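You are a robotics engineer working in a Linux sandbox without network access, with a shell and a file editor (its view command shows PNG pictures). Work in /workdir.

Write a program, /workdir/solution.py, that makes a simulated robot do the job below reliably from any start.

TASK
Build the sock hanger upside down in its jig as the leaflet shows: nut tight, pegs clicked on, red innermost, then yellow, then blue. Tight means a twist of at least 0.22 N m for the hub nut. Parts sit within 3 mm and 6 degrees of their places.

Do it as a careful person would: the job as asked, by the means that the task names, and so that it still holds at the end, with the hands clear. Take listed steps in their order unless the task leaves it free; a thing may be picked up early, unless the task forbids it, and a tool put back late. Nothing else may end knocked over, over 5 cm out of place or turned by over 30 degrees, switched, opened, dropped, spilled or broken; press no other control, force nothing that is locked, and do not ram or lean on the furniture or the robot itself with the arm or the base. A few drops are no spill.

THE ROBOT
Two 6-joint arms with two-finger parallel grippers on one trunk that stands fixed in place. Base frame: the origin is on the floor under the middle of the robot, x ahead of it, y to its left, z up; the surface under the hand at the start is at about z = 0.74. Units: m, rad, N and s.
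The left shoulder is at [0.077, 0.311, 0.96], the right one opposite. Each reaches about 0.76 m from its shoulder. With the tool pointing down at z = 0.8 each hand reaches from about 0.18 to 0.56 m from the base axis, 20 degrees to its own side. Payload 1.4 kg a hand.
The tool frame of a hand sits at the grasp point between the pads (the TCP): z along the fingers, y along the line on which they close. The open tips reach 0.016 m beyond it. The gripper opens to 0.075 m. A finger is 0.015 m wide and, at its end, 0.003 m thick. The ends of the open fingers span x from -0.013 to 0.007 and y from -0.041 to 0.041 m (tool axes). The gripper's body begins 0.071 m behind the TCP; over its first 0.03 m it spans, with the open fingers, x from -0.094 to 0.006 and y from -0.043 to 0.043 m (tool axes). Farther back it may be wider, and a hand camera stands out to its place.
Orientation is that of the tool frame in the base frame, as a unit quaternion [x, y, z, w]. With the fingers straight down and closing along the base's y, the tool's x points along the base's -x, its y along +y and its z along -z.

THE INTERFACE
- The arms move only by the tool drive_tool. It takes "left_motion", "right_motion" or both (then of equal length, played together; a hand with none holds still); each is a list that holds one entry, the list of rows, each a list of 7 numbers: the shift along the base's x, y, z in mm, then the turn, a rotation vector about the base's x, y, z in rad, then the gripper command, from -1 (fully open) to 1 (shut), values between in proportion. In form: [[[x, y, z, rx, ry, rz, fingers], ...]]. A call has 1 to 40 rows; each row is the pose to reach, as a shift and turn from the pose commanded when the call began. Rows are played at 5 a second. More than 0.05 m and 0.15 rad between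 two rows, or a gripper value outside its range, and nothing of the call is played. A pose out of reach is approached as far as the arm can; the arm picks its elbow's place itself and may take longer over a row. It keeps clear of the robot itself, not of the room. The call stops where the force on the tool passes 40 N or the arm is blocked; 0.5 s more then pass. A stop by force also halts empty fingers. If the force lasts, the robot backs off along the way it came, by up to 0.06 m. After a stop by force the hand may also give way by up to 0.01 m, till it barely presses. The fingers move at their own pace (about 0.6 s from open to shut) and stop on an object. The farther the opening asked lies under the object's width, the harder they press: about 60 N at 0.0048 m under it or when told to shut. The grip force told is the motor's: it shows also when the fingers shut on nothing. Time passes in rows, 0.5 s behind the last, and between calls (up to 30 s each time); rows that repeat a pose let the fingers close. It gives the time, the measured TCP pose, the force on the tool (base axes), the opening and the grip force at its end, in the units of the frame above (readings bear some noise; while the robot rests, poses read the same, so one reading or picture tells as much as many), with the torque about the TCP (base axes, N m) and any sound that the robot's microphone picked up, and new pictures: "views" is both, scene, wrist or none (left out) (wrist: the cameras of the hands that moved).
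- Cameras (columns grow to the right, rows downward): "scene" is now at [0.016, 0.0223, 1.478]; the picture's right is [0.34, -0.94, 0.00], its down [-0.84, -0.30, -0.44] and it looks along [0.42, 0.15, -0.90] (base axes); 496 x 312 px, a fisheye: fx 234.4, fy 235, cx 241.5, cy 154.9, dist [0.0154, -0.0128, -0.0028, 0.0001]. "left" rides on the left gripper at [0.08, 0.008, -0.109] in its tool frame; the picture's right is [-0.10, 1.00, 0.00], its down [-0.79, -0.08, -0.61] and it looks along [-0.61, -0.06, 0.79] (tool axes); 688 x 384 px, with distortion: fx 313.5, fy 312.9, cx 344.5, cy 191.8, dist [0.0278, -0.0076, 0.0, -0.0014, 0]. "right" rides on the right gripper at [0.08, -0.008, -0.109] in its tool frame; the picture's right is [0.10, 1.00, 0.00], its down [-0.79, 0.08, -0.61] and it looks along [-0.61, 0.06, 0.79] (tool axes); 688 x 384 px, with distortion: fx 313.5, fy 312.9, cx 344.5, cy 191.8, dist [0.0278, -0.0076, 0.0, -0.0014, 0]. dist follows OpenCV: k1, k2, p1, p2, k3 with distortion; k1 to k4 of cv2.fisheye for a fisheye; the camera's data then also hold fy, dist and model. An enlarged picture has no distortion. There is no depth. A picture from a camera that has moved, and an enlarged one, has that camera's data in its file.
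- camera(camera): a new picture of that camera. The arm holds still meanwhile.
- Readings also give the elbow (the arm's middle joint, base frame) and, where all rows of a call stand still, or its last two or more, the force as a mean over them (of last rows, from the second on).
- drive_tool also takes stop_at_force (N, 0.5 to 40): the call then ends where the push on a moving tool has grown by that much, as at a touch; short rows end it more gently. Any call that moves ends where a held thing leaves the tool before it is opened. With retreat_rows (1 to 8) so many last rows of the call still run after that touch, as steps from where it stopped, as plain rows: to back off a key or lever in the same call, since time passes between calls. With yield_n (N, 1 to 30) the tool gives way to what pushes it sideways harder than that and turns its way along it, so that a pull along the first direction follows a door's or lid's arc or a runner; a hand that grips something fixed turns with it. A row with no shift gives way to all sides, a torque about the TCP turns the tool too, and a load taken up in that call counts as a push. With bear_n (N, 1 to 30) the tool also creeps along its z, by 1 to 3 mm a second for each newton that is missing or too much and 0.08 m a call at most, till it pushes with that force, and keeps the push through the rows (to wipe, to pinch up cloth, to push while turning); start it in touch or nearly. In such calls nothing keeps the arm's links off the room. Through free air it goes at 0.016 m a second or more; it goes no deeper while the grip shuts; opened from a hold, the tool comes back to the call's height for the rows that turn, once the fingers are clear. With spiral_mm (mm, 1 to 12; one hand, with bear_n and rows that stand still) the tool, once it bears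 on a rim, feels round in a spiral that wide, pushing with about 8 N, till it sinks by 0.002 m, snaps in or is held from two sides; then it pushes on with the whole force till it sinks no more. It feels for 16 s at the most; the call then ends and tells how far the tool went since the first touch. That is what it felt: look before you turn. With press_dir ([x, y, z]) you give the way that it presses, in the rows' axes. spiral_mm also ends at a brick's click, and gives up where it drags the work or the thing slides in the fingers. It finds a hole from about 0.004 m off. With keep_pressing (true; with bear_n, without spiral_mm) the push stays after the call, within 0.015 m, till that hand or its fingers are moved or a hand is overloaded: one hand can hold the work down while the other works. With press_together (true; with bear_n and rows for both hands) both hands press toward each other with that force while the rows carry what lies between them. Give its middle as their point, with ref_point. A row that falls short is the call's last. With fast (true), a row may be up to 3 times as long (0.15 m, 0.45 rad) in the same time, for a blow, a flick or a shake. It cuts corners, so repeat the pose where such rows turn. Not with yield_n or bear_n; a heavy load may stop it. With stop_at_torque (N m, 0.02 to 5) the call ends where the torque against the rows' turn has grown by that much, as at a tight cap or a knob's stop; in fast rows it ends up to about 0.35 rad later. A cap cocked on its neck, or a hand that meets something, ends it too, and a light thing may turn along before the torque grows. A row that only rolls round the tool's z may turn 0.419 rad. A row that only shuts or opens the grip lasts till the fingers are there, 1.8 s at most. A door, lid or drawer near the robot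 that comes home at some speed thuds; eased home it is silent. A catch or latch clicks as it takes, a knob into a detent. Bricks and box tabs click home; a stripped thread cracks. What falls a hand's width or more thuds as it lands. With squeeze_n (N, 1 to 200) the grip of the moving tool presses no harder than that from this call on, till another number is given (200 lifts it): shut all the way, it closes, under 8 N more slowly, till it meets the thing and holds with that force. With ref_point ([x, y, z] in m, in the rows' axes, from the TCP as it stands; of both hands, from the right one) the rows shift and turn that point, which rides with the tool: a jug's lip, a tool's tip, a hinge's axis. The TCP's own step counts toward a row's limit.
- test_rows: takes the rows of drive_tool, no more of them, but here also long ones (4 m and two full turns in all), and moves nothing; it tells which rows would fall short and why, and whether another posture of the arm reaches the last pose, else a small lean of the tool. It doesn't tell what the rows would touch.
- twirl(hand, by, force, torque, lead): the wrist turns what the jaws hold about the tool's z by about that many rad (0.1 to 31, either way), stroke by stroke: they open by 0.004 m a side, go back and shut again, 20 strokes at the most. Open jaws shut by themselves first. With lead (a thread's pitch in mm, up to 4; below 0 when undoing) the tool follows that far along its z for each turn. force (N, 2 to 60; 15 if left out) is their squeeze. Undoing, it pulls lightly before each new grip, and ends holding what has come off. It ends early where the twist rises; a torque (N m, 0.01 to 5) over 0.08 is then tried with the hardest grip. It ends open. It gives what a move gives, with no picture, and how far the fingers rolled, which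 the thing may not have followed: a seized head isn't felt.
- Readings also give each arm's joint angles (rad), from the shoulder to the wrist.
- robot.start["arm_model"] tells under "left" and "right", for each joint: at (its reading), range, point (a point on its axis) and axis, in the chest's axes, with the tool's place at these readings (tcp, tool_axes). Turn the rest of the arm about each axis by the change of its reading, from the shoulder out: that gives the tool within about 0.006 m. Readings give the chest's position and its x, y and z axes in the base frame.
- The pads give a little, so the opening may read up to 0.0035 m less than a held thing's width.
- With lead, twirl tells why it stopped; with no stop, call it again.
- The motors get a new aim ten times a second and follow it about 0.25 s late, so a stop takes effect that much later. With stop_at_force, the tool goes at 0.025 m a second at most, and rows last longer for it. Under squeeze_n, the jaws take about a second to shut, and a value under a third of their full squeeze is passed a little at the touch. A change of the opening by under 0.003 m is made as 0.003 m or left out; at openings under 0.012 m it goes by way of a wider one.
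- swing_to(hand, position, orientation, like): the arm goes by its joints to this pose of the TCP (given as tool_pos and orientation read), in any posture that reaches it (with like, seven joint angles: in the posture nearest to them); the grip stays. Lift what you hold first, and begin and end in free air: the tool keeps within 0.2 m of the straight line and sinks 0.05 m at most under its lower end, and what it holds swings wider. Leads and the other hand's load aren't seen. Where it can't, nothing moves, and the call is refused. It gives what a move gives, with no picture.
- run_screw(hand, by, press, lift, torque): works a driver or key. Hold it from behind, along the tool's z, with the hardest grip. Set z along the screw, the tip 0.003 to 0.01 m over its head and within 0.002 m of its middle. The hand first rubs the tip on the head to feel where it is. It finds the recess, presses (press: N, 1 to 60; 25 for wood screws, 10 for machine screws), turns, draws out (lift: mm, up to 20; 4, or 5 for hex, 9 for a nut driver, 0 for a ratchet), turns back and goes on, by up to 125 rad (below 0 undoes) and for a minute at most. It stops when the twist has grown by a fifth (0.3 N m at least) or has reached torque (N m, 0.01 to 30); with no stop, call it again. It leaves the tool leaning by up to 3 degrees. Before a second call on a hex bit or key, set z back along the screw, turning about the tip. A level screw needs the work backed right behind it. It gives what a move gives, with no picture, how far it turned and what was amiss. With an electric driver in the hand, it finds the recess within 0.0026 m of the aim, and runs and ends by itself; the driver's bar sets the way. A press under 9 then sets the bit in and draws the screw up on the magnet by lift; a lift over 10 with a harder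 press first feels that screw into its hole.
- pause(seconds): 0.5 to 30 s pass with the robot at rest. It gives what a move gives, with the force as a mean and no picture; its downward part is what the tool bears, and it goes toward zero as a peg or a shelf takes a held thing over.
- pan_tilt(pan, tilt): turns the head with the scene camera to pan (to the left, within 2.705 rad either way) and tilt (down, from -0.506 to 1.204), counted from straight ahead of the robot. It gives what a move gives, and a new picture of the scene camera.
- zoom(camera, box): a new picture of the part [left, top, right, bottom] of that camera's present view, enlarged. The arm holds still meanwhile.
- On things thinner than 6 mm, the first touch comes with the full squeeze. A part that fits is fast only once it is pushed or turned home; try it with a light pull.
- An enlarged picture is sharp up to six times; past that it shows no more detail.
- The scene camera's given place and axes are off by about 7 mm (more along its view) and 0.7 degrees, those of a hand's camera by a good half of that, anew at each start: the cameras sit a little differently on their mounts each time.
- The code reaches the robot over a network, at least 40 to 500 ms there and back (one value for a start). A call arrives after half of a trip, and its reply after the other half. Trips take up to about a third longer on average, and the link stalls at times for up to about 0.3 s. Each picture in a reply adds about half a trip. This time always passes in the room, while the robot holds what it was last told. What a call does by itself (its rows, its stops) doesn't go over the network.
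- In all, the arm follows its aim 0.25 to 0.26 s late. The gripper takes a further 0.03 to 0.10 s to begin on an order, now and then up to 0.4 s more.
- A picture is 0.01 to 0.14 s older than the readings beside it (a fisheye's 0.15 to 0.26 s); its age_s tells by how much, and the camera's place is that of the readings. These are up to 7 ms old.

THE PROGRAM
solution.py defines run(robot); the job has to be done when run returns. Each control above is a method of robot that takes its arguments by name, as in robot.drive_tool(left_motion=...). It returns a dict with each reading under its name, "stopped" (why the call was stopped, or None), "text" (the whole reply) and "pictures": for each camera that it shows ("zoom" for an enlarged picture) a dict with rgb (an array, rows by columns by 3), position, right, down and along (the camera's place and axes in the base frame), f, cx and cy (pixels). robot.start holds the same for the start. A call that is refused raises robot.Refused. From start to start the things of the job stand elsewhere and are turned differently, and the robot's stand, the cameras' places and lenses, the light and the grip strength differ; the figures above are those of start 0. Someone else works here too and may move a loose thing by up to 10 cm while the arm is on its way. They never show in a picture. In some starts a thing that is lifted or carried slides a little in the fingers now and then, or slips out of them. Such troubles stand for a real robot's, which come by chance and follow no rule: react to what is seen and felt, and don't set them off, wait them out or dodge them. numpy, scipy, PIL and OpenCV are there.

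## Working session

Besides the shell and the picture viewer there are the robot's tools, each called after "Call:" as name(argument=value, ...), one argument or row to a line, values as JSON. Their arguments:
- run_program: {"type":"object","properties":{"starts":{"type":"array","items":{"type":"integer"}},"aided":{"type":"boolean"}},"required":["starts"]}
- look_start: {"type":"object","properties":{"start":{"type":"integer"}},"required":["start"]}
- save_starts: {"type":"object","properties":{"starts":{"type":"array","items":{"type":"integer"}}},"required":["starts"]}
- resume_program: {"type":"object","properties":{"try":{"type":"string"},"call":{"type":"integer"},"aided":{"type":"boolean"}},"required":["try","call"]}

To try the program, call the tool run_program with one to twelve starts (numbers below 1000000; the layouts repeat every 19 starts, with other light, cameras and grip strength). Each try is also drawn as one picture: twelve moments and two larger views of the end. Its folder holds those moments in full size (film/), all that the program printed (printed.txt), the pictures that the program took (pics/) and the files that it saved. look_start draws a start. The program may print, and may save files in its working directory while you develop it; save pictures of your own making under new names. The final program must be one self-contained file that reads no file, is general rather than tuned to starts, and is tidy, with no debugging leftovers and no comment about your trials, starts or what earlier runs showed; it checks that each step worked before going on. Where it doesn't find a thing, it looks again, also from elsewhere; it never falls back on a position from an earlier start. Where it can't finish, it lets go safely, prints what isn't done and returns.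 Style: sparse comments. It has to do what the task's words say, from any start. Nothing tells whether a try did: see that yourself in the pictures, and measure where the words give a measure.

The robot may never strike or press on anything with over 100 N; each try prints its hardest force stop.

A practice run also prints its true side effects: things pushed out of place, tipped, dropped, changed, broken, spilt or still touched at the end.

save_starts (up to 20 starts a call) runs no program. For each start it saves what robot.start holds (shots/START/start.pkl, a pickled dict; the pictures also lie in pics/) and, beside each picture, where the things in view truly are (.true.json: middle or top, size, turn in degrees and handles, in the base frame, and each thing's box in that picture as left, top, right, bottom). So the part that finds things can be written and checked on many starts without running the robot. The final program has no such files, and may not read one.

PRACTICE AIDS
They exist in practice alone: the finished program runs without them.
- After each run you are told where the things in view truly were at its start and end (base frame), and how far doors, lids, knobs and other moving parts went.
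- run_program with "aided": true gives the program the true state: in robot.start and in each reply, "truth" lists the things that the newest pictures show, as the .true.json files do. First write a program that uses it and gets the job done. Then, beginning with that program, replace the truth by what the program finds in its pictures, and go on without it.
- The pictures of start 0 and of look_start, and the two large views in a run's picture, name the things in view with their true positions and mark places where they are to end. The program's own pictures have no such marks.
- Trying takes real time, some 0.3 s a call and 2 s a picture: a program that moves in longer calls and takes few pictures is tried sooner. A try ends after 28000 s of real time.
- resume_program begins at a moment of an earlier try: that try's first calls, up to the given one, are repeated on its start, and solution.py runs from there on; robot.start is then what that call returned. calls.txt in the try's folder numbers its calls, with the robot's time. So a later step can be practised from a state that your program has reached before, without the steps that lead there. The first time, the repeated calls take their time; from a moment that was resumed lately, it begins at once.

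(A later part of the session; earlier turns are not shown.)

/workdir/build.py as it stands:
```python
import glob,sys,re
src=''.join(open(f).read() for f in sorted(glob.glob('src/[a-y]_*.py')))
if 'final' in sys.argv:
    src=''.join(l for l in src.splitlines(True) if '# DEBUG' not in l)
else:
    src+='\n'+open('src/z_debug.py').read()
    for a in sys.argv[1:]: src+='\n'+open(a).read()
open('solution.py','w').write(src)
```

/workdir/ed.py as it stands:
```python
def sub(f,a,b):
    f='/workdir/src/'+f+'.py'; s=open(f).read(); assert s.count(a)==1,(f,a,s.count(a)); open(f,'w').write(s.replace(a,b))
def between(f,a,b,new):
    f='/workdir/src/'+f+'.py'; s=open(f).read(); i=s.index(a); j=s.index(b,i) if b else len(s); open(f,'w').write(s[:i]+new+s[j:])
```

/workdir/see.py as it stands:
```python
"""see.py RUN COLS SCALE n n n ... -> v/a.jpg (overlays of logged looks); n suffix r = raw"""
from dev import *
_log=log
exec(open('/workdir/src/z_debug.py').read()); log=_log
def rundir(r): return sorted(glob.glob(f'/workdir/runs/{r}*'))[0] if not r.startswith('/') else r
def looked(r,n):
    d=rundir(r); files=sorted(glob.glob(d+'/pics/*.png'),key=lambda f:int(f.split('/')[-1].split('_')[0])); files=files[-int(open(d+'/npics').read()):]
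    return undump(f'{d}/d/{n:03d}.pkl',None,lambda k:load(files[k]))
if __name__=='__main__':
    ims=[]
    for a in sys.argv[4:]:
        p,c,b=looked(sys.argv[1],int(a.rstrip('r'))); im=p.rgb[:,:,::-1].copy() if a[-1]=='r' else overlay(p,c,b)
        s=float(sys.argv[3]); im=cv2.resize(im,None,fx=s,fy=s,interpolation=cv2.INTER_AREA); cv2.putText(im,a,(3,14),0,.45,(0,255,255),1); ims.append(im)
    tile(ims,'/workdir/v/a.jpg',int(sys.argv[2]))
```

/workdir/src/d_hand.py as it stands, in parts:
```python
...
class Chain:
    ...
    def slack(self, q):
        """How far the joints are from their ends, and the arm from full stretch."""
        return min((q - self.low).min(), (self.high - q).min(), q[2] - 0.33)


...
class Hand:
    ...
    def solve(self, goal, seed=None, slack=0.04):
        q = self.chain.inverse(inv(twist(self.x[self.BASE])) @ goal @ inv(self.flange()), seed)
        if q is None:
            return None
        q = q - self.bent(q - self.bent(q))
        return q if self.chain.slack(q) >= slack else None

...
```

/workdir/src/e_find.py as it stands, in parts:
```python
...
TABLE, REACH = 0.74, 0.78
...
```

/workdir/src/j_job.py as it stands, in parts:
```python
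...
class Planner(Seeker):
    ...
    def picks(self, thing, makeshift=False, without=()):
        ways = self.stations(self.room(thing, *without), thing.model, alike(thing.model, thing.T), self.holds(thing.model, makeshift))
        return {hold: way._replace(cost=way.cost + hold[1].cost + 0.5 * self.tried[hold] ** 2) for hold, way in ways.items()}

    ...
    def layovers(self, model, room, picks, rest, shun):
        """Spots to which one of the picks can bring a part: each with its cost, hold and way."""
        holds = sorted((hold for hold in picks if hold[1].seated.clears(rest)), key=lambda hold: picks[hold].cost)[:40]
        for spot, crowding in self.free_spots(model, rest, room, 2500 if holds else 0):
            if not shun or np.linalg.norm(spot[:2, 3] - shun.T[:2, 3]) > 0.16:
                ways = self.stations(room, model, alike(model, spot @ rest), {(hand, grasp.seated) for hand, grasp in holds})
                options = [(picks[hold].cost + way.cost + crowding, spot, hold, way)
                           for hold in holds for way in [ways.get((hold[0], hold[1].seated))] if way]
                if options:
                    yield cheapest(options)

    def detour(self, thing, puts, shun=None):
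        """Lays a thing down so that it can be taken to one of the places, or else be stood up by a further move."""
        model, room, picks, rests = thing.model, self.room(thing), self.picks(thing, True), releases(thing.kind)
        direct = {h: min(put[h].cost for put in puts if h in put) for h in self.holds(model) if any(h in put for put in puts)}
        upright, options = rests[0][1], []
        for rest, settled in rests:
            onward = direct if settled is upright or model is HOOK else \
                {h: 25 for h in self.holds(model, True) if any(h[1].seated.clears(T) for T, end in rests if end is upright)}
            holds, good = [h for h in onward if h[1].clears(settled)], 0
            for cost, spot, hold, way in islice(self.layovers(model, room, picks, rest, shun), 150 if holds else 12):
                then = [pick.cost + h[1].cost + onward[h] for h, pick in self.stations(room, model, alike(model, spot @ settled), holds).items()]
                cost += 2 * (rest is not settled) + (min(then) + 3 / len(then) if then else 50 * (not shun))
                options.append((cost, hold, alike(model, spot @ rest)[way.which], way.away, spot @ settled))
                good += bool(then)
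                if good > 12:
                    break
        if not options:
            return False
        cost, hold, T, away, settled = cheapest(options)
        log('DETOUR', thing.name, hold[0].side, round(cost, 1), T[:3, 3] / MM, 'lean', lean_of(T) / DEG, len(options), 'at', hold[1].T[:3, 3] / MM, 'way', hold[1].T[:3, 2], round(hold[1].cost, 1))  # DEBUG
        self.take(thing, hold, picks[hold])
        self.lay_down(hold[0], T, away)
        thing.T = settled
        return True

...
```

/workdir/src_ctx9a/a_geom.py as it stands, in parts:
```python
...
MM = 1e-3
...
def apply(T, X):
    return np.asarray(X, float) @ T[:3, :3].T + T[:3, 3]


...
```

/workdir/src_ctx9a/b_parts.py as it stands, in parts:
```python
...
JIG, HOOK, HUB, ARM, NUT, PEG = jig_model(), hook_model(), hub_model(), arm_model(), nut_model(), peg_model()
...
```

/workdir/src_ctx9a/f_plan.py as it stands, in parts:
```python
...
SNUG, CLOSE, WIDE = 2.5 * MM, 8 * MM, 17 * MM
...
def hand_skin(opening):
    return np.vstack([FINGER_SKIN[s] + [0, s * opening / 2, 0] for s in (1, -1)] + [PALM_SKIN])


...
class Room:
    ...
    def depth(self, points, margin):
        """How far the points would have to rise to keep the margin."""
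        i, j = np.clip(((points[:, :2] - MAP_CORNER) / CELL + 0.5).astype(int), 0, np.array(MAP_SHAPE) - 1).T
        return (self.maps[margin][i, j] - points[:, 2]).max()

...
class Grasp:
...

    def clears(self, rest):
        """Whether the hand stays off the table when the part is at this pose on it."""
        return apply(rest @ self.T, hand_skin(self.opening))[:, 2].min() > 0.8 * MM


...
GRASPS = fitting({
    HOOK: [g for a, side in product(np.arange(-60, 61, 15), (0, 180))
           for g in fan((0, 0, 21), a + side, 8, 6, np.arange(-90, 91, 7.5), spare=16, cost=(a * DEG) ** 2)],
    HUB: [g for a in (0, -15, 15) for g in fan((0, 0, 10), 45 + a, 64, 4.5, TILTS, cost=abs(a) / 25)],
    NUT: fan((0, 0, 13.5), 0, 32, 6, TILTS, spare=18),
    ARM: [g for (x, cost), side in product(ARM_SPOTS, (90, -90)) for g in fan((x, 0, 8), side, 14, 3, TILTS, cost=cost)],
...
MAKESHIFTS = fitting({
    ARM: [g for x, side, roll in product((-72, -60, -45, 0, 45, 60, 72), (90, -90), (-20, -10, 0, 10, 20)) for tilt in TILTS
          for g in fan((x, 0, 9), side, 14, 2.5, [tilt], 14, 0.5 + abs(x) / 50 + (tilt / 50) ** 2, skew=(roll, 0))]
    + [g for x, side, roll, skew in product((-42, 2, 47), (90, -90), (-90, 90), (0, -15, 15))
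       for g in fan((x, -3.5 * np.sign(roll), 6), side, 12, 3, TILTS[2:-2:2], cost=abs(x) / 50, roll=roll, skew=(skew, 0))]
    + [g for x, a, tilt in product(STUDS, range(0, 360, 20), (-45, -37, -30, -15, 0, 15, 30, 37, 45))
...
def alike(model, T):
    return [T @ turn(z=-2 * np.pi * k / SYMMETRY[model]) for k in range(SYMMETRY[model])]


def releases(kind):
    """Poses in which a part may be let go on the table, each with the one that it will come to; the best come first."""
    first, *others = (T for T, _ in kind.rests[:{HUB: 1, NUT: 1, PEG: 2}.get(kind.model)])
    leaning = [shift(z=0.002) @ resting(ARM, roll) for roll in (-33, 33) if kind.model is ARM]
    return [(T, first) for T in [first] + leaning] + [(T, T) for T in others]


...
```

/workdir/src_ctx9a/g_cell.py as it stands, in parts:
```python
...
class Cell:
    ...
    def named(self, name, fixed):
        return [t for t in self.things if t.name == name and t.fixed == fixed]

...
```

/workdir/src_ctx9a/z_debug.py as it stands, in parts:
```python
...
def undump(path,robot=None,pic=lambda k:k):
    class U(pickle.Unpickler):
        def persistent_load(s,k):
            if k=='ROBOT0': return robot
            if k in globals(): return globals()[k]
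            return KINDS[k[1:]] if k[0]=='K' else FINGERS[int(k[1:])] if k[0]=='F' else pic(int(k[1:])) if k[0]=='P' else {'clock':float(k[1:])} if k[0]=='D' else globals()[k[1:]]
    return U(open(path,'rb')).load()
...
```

View /workdir/v/a.jpg

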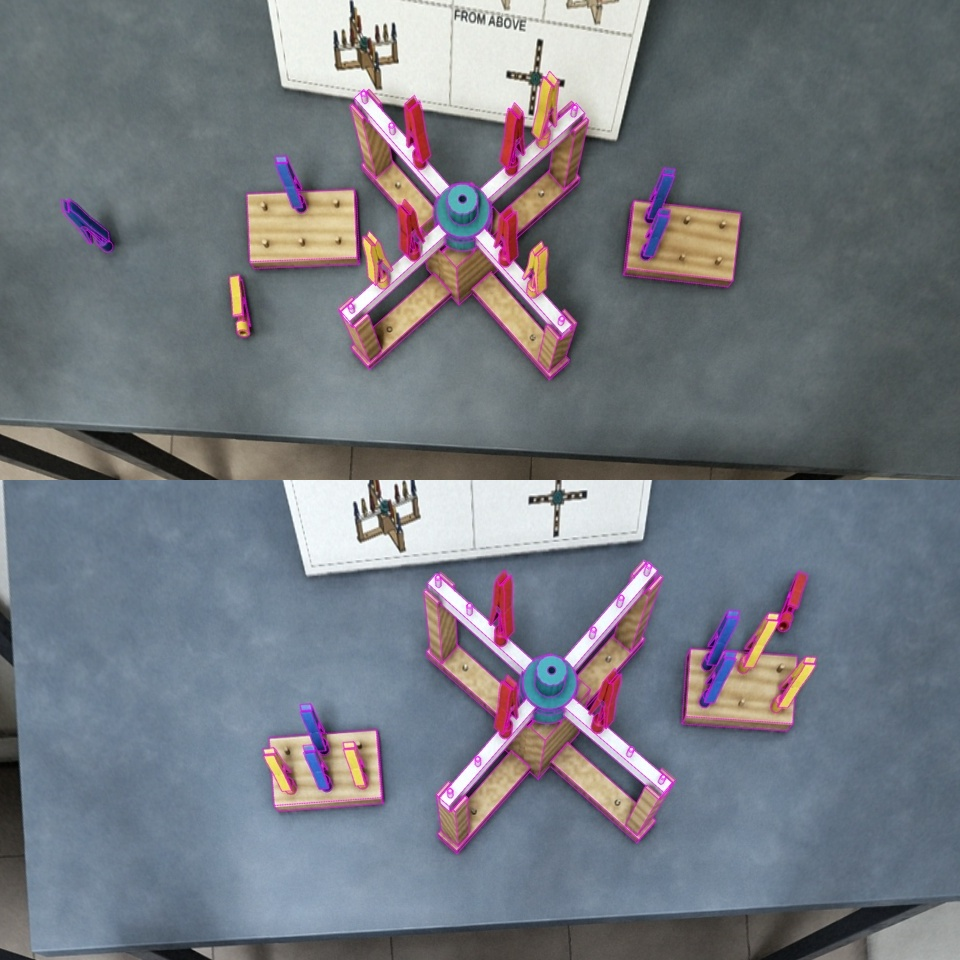

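```bash
cd /workdir && cat > /tmp/a.py <<'E'
from see import *
j=undump('/workdir/runs/033_start3/state_633.pkl')
t=j.named('yellow peg',False)[0]
P=j.picks(t,True); print(len(P))
for h,w in sorted(P.items(),key=lambda kv:kv[1].cost)[:12]: print(h[0].side,np.round(h[1].T[:3,3]/MM),np.round(h[1].T[:3,2],2),np.round(h[1].T[:3,1],2),round(w.cost,1),[h[1].seated.clears(T) for T,_ in releases(t.kind)])
room=j.room(t); hand=j.hands[0]; C=Counter()
for T in alike(PEG,t.T):
  for g in GRASPS[PEG]+MAKESHIFTS[PEG]:
    tool=T@g.T
    if tool[2,2]>-.3: continue
    X=apply(tool,hand_skin(g.opening)); q=hand.solve(tool,slack=-1)
    if abs(tool[2,1])<.1: print(np.round(g.T[:3,3]/MM),np.round(tool[:3,2],2),np.round(tool[:3,0],2),round(room.depth(X,SNUG)/MM,1),round((X[:,2].min()-TABLE)/MM,1),q if q is None else round(hand.chain.slack(q),2))
E
python3 - < /tmp/a.py; cat mc.py
```

```text
10
left [-12.   0.  54.] [0.97 0.   0.26] [0. 1. 0.] 2.1 [np.False_, np.False_]
left [-10.   0.  51.] [0.87 0.   0.5 ] [0. 1. 0.] 2.1 [np.False_, np.False_]
left [-12.   0.  57.] [1. 0. 0.] [0. 1. 0.] 2.2 [np.False_, np.False_]
left [-12.   0.  60.] [ 0.97  0.   -0.26] [0. 1. 0.] 2.5 [np.False_, np.False_]
left [-12.   1.  54.] [ 0.97 -0.1   0.24] [0.   0.93 0.37] 3.6 [np.False_, np.False_]
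left [-12.  -1.  54.] [0.97 0.1  0.24] [ 0.    0.93 -0.37] 3.6 [np.False_, np.False_]
left [-12.  -0.  57.] [1. 0. 0.] [ 0.    0.93 -0.37] 3.6 [np.False_, np.False_]
left [-12.   0.  57.] [ 1. -0.  0.] [0.   0.93 0.37] 3.8 [np.False_, np.False_]
left [-12.   1.  60.] [ 0.97 -0.1  -0.24] [ 0.    0.93 -0.37] 3.9 [np.False_, np.False_]
left [-12.  -1.  60.] [ 0.97  0.1  -0.24] [0.   0.93 0.37] 4.0 [np.False_, np.False_]
[-7.  0. 60.] [-0.59 -0.11 -0.8 ] [-0.79 -0.14  0.6 ] 13.5 -1.6 -0.12
[-6.  0. 61.] [-0.69 -0.12 -0.71] [-0.7  -0.13  0.7 ] 27.4 -12.9 None
[-6.  0. 62.] [-0.78 -0.14 -0.62] [-0.61 -0.11  0.79] 40.9 -26.5 None
[-5.  0. 62.] [-0.85 -0.15 -0.51] [-0.5  -0.09  0.86] 53.9 -39.4 None
[-4.  0. 63.] [-0.91 -0.16 -0.39] [-0.38 -0.07  0.92] 66.7 -52.3 None
[-8.  0. 65.] [-0.91 -0.16 -0.39] [-0.38 -0.07  0.92] 63.5 -49.1 None
[-9.  0. 64.] [-0.85 -0.15 -0.51] [-0.5  -0.09  0.86] 50.1 -35.7 None
[-10.   0.  63.] [-0.78 -0.14 -0.62] [-0.61 -0.11  0.79] 36.6 -22.2 None
[-11.   0.  62.] [-0.69 -0.12 -0.71] [-0.7  -0.13  0.7 ] 22.6 -8.1 None
[-12.   0.  61.] [-0.59 -0.11 -0.8 ] [-0.79 -0.14  0.6 ] 8.2 3.6 -0.14
[-8.  0. 65.] [-0.78 -0.14 -0.62] [-0.61 -0.11  0.79] 38.6 -24.1 None
[-10.   0.  63.] [-0.59 -0.11 -0.8 ] [-0.79 -0.14  0.6 ] 10.4 1.5 -0.18
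[-12.   0.  60.] [-0.37 -0.07 -0.93] [-0.91 -0.16  0.37] -1.2 2.0 0.37
[-12.   0.  57.] [-0.12 -0.02 -0.99] [-0.98 -0.17  0.12] -2.2 3.0 0.78
[-12.   0.  54.] [ 0.14  0.02 -0.99] [-0.97 -0.17 -0.14] -1.9 2.7 1.1
[-10.   0.  51.] [ 0.38  0.07 -0.92] [-0.91 -0.16 -0.39] -0.7 1.5 0.78
[-8.  0. 49.] [ 0.61  0.11 -0.79] [-0.78 -0.14 -0.62] 0.1 0.7 0.5
[-8.  3. 65.] [-0.68 -0.39 -0.62] [-0.51 -0.36  0.78] 25.7 -24.9 None
[-10.   2.  63.] [-0.52 -0.28 -0.8 ] [-0.67 -0.45  0.59] 0.1 0.7 0.01
[-12.   1.  60.] [-0.33 -0.16 -0.93] [-0.78 -0.51  0.37] -0.5 1.3 0.44
[-12.  -0.  57.] [-0.12 -0.02 -0.99] [-0.84 -0.53  0.11] -1.4 2.2 0.79
[-12.  -1.  54.] [ 0.1   0.12 -0.99] [-0.84 -0.52 -0.15] -1.1 1.9 1.11
[-10.  -2.  51.] [ 0.32  0.25 -0.92] [-0.79 -0.47 -0.4 ] 0.1 0.7 0.84
[-8. -3. 49.] [ 0.51  0.36 -0.78] [-0.68 -0.39 -0.62] 0.8 -0.0 0.61
[-8. -3. 65.] [-0.77  0.13 -0.62] [-0.6   0.16  0.78] 36.9 -24.9 None
[-10.  -2.  63.] [-0.59  0.08 -0.8 ] [-0.78  0.19  0.59] 8.7 0.7 -0.15
[-12.  -1.  60.] [-0.37  0.03 -0.93] [-0.91  0.21  0.37] -0.5 1.3 0.38
[-12.   0.  57.] [-0.12 -0.02 -0.99] [-0.97  0.21  0.11] -1.4 2.2 0.78
[-12.   1.  54.] [ 0.14 -0.07 -0.99] [-0.97  0.19 -0.15] -1.1 1.9 1.1
[-10.   2.  51.] [ 0.38 -0.12 -0.92] [-0.9   0.17 -0.4 ] 0.1 0.7 0.78
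[-8.  3. 49.] [ 0.6  -0.16 -0.78] [-0.77  0.13 -0.62] 0.8 -0.0 0.5
[ 4.  0. 63.] [-0.91 -0.16 -0.39] [ 0.38  0.07 -0.92] 42.0 -41.2 None
[ 5.  0. 62.] [-0.85 -0.15 -0.51] [ 0.5   0.09 -0.86] 23.8 -23.0 None
[ 6.  0. 62.] [-0.78 -0.14 -0.62] [ 0.61  0.11 -0.79] 5.1 -4.3 -0.99
[ 6.  0. 61.] [-0.69 -0.12 -0.71] [ 0.7   0.13 -0.7 ] 3.0 -2.2 -0.97
[ 7.  0. 60.] [-0.59 -0.11 -0.8 ] [ 0.79  0.14 -0.6 ] 3.1 -2.3 -0.96
[ 7.  0. 65.] [-0.91 -0.16 -0.39] [ 0.38  0.07 -0.92] 38.8 -38.0 None
[ 9.  0. 64.] [-0.85 -0.15 -0.51] [ 0.5   0.09 -0.86] 20.0 -19.2 None
[10.  0. 63.] [-0.78 -0.14 -0.62] [ 0.61  0.11 -0.79] 0.8 -0.0 -0.99
[11.  0. 62.] [-0.69 -0.12 -0.71] [ 0.7   0.13 -0.7 ] -1.8 2.6 -0.97
[12.  0. 61.] [-0.59 -0.11 -0.8 ] [ 0.79  0.14 -0.6 ] -2.1 2.9 -0.96
[ 8.  0. 65.] [-0.78 -0.14 -0.62] [ 0.61  0.11 -0.79] 2.8 -2.0 -0.99
[10.  0. 63.] [-0.59 -0.11 -0.8 ] [ 0.79  0.14 -0.6 ] 0.0 0.8 -0.96
[12.  0. 60.] [-0.37 -0.07 -0.93] [ 0.91  0.16 -0.37] -0.8 1.6 -0.92
[12.  0. 57.] [-0.12 -0.02 -0.99] [ 0.98  0.17 -0.12] -2.0 2.8 -0.88
[12.  0. 54.] [ 0.14  0.02 -0.99] [0.97 0.17 0.14] -2.1 2.9 -0.85
[10.  0. 51.] [ 0.38  0.07 -0.92] [0.91 0.16 0.39] -1.2 2.0 -0.83
[ 8.  0. 49.] [ 0.61  0.11 -0.79] [0.78 0.14 0.62] -0.7 1.5 -0.83
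[ 8.  3. 65.] [-0.77  0.13 -0.62] [ 0.6  -0.16 -0.78] 2.4 -1.6 -0.95
[10.  2. 63.] [-0.59  0.08 -0.8 ] [ 0.78 -0.19 -0.59] 0.8 0.0 -0.91
[12.  1. 60.] [-0.37  0.03 -0.93] [ 0.91 -0.21 -0.37] -0.1 0.9 -0.88
[12.  0. 57.] [-0.12 -0.02 -0.99] [ 0.97 -0.21 -0.11] -1.3 2.1 -0.84
[ 8. -3. 65.] [-0.68 -0.39 -0.62] [ 0.51  0.36 -0.78] 2.4 -1.6 -0.76
[10. -2. 63.] [-0.52 -0.28 -0.8 ] [ 0.67  0.45 -0.59] 0.8 0.0 -0.65
[12. -1. 60.] [-0.33 -0.16 -0.93] [ 0.78  0.51 -0.37] -0.1 0.9 -0.55
[12. -0. 57.] [-0.12 -0.02 -0.99] [ 0.84  0.53 -0.11] -1.3 2.1 -0.45
"""mc.py kind N SD dirs: can a dropped part be brought to its place? (planning only)"""
from feas import *
import copy
class Done(Exception): pass
ims=[]
name,N,SD=sys.argv[1],int(sys.argv[2]),float(sys.argv[3])
for d in sys.argv[4:]:
    c,out,rows=dry(d); rng=np.random.default_rng(int(d.split('start')[1])); base=c.things; res=[]; t0=time.time()
    def take(thing,hold,way): thing.T=alike(thing.model,thing.T)[way.which]
    def engage(*a): raise Done
    c.take=take; c.lay_down=lambda *a:0; c.engage=engage
    for trial in range(N):
        c.things=[copy.copy(t) for t in base]; c.jig=c.things[0]
        for n in PARTS:
            places=c.places(n); ts=list(rng.permutation(c.named(n,False))); order=rng.permutation(len(places))
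            for t,j in list(zip(ts,order))[n==name:]: t.T=places[j][1][0](); t.fixed=True; t.stand=None
            if n==name: break
        thing=ts[0]; thing.stand=None; place=[places[order[0]]]; room=c.room(thing); rests=thing.kind.rests
        while 1:
            T=flat(*thing.T[:2,3]+rng.normal(0,SD,2),TABLE,yaw_of(thing.T)+rng.normal(0,.4 if name=='arm' else 3))@rests[rng.integers(name!='hook',len(rests))][0]
            X=apply(T,SKINS[thing.model])
            if room.depth(X*[1,1,0]+(TABLE+.003)*UP,SNUG)<0 and outside(c.table,X).max()<0: break
        thing.T=T; r='loop'
        if os.environ.get('DBG'):
            from top import top
            ims.append(top(c,390)); pk=c.picks(thing,True); print(d,trial,len(pk),[(h.side[0],round(g.width/MM),round(w.cost,1)) for (h,g),w in pk.items()][-30:]); continue
        for k in range(6):
            try: c.mount(name,place)
            except Done: r=k; break
            except Trouble as e: r=f'FAIL{k}@{(T[:2,3]/MM).astype(int)}z{np.round(T[:2,2],1)}'; break
        res.append(r)
    print(d[9:],*res,'cpu',round(time.time()-t0),flush=True)
if ims: tile(ims,'v/a.jpg',2)
```

```bash
cd /workdir && cat lays.txt | tr '\n' ' '; echo; time (head -8 lays.txt | xargs -P2 -n4 python3 mc.py "yellow peg" 5 0.06)
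```

```text
runs/011_start15 runs/011_start20 runs/012_start1 runs/013_start2 runs/013_start3 runs/013_start4 runs/014_start0 runs/014_start10 runs/014_start5 runs/014_start6 runs/014_start7 runs/014_start8 runs/014_start9 runs/015_start11 runs/015_start12 runs/027_start13 runs/027_start14 runs/027_start16 runs/028_start17 runs/028_start18 
start15 1 2 1 1 1 cpu 50
start3 FAIL2@[462 147]z[-1.   0.1] 1 FAIL2@[380 193]z[1. 0.] 1 FAIL0@[ 475 -347]z[1.  0.3] cpu 64
start20 0 1 1 0 FAIL1@[610 268]z[0.1 1. ] cpu 36
start4 1 0 FAIL0@[ 653 -278]z[0.9 0.4] 1 1 cpu 27
start0 0 FAIL0@[ 475 -417]z[0.9 0.3] 2 0 0 cpu 18
start1 FAIL0@[ 338 -366]z[-0.7  0.7] 2 FAIL1@[ 405 -253]z[0.1 1. ] 0 2 cpu 46
start2 1 0 FAIL1@[ 381 -276]z[-1. -0.] 1 1 cpu 23
start10 1 1 2 0 0 cpu 62
real	2m55.519s
user	5m30.107s
sys	0m1.052s
```

```bash
cd /workdir && cp -r src src_ctx10a && cat > /tmp/e.py <<'E'
from ed import *
between('f_plan','    def clears(self','\n\ndef fan','''    def clears(self, model, rest):
        """Whether the hand can stay off the table when the part rests on it this way."""
        return any(apply(T @ self.T, hand_skin(self.opening))[:, 2].min() > 0.8 * MM for T in alike(model, rest))
''')
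sub('f_plan',"kind.rests[:{HUB: 1, NUT: 1, PEG: 2}.get(kind.model)])","kind.rests[:1 if kind.model in (HUB, NUT) else None])")
sub('j_job','hold[1].seated.clears(rest)','hold[1].seated.clears(model, rest)')
sub('j_job','h[1].seated.clears(T)','h[1].seated.clears(model, T)')
sub('j_job','h[1].clears(settled)','h[1].clears(model, settled)')
E
python3 - < /tmp/e.py; grep -n "clears" src/*.py *.py | cut -c1-120; time (head -8 lays.txt | xargs -P2 -n4 python3 mc.py "yellow peg" 5 0.06)
```

```text
src/f_plan.py:131:    def clears(self, model, rest):
src/j_job.py:96:        holds = sorted((hold for hold in picks if hold[1].seated.clears(model, rest)), key=lambda hold: 
src/j_job.py:112:                {h: 25 for h in self.holds(model, True) if any(h[1].seated.clears(model, T) for T, end 
src/j_job.py:113:            holds, good = [h for h in onward if h[1].clears(model, settled)], 0
solution.py:1249:    def clears(self, rest):
solution.py:2043:        holds = sorted((hold for hold in picks if hold[1].seated.clears(rest)), key=lambda hold: picks[
solution.py:2059:                {h: 25 for h in self.holds(model, True) if any(h[1].seated.clears(T) for T, end in rest
solution.py:2060:            holds, good = [h for h in onward if h[1].clears(settled)], 0
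start15 1 1 1 1 1 cpu 53
start3 2 1 3 1 FAIL0@[ 475 -347]z[1.  0.3] cpu 76
start20 0 1 1 0 2 cpu 47
start4 1 0 FAIL0@[ 653 -278]z[0.9 0.4] 1 1 cpu 29
start0 0 FAIL0@[ 475 -417]z[0.9 0.3] 2 0 0 cpu 19
start1 1 2 1 0 2 cpu 47
start2 1 0 1 1 1 cpu 20
start10 1 1 2 0 0 cpu 60
real	3m8.383s
user	5m55.668s
sys	0m1.017s
```

```bash
cd /workdir && time (cat lays.txt | xargs -P2 -n10 python3 mc.py arm 3 0.04)
```

```text
start15 1 1 1 cpu 35
start7 2 1 1 cpu 39
start20 1 1 1 cpu 30
start8 2 2 1 cpu 40
start1 1 1 1 cpu 39
start9 1 1 1 cpu 61
start2 1 1 2 cpu 67
start11 1 1 1 cpu 54
start12 1 1 1 cpu 32
start3 1 1 1 cpu 62
start13 1 1 1 cpu 33
start4 1 1 1 cpu 37
start0 1 1 1 cpu 45
start14 1 2 1 cpu 62
start16 1 1 1 cpu 38
start10 1 1 1 cpu 52
start5 1 1 1 cpu 44
start17 2 1 1 cpu 55
start6 1 1 1 cpu 35
start18 2 1 1 cpu 38
real	7m41.214s
user	14m52.659s
sys	0m1.712s
```

```bash
cd /workdir && python3 feas.py runs/028_start18 runs/015_start12 && python3 build.py && python3 -c "import solution"
```

```text
{'hook': 418, 'hub': 51, 'nut': 16, 'arm': 125, 'peg': 54}
start18 h:l38 h:r0 a:r8 a:l23 a:l8 <DETOUR arm right 4.2 [ 307.1 -470.1  740. ] lean 0.0 66 at [75.5  0.  22. ] way [-0.3  0.  -1. ] 2.0> a:r8 n:r8 span180 r:r15 r:r15 r:l23 r:l23 y:l23 y:l8 y:r0 y:r15 b:r15 b:r38 b:l23 b:l8 sim 622 cpu 96
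start12 h:l38 h:r0 a:r0 a:r15 a:l7 a:l15 n:r8 span180 r:r15 r:r0 r:l15 r:l0 y:l15 y:l0 y:r15 y:r0 b:r15 b:r7 b:l15 b:l0 sim 609 cpu 66
```

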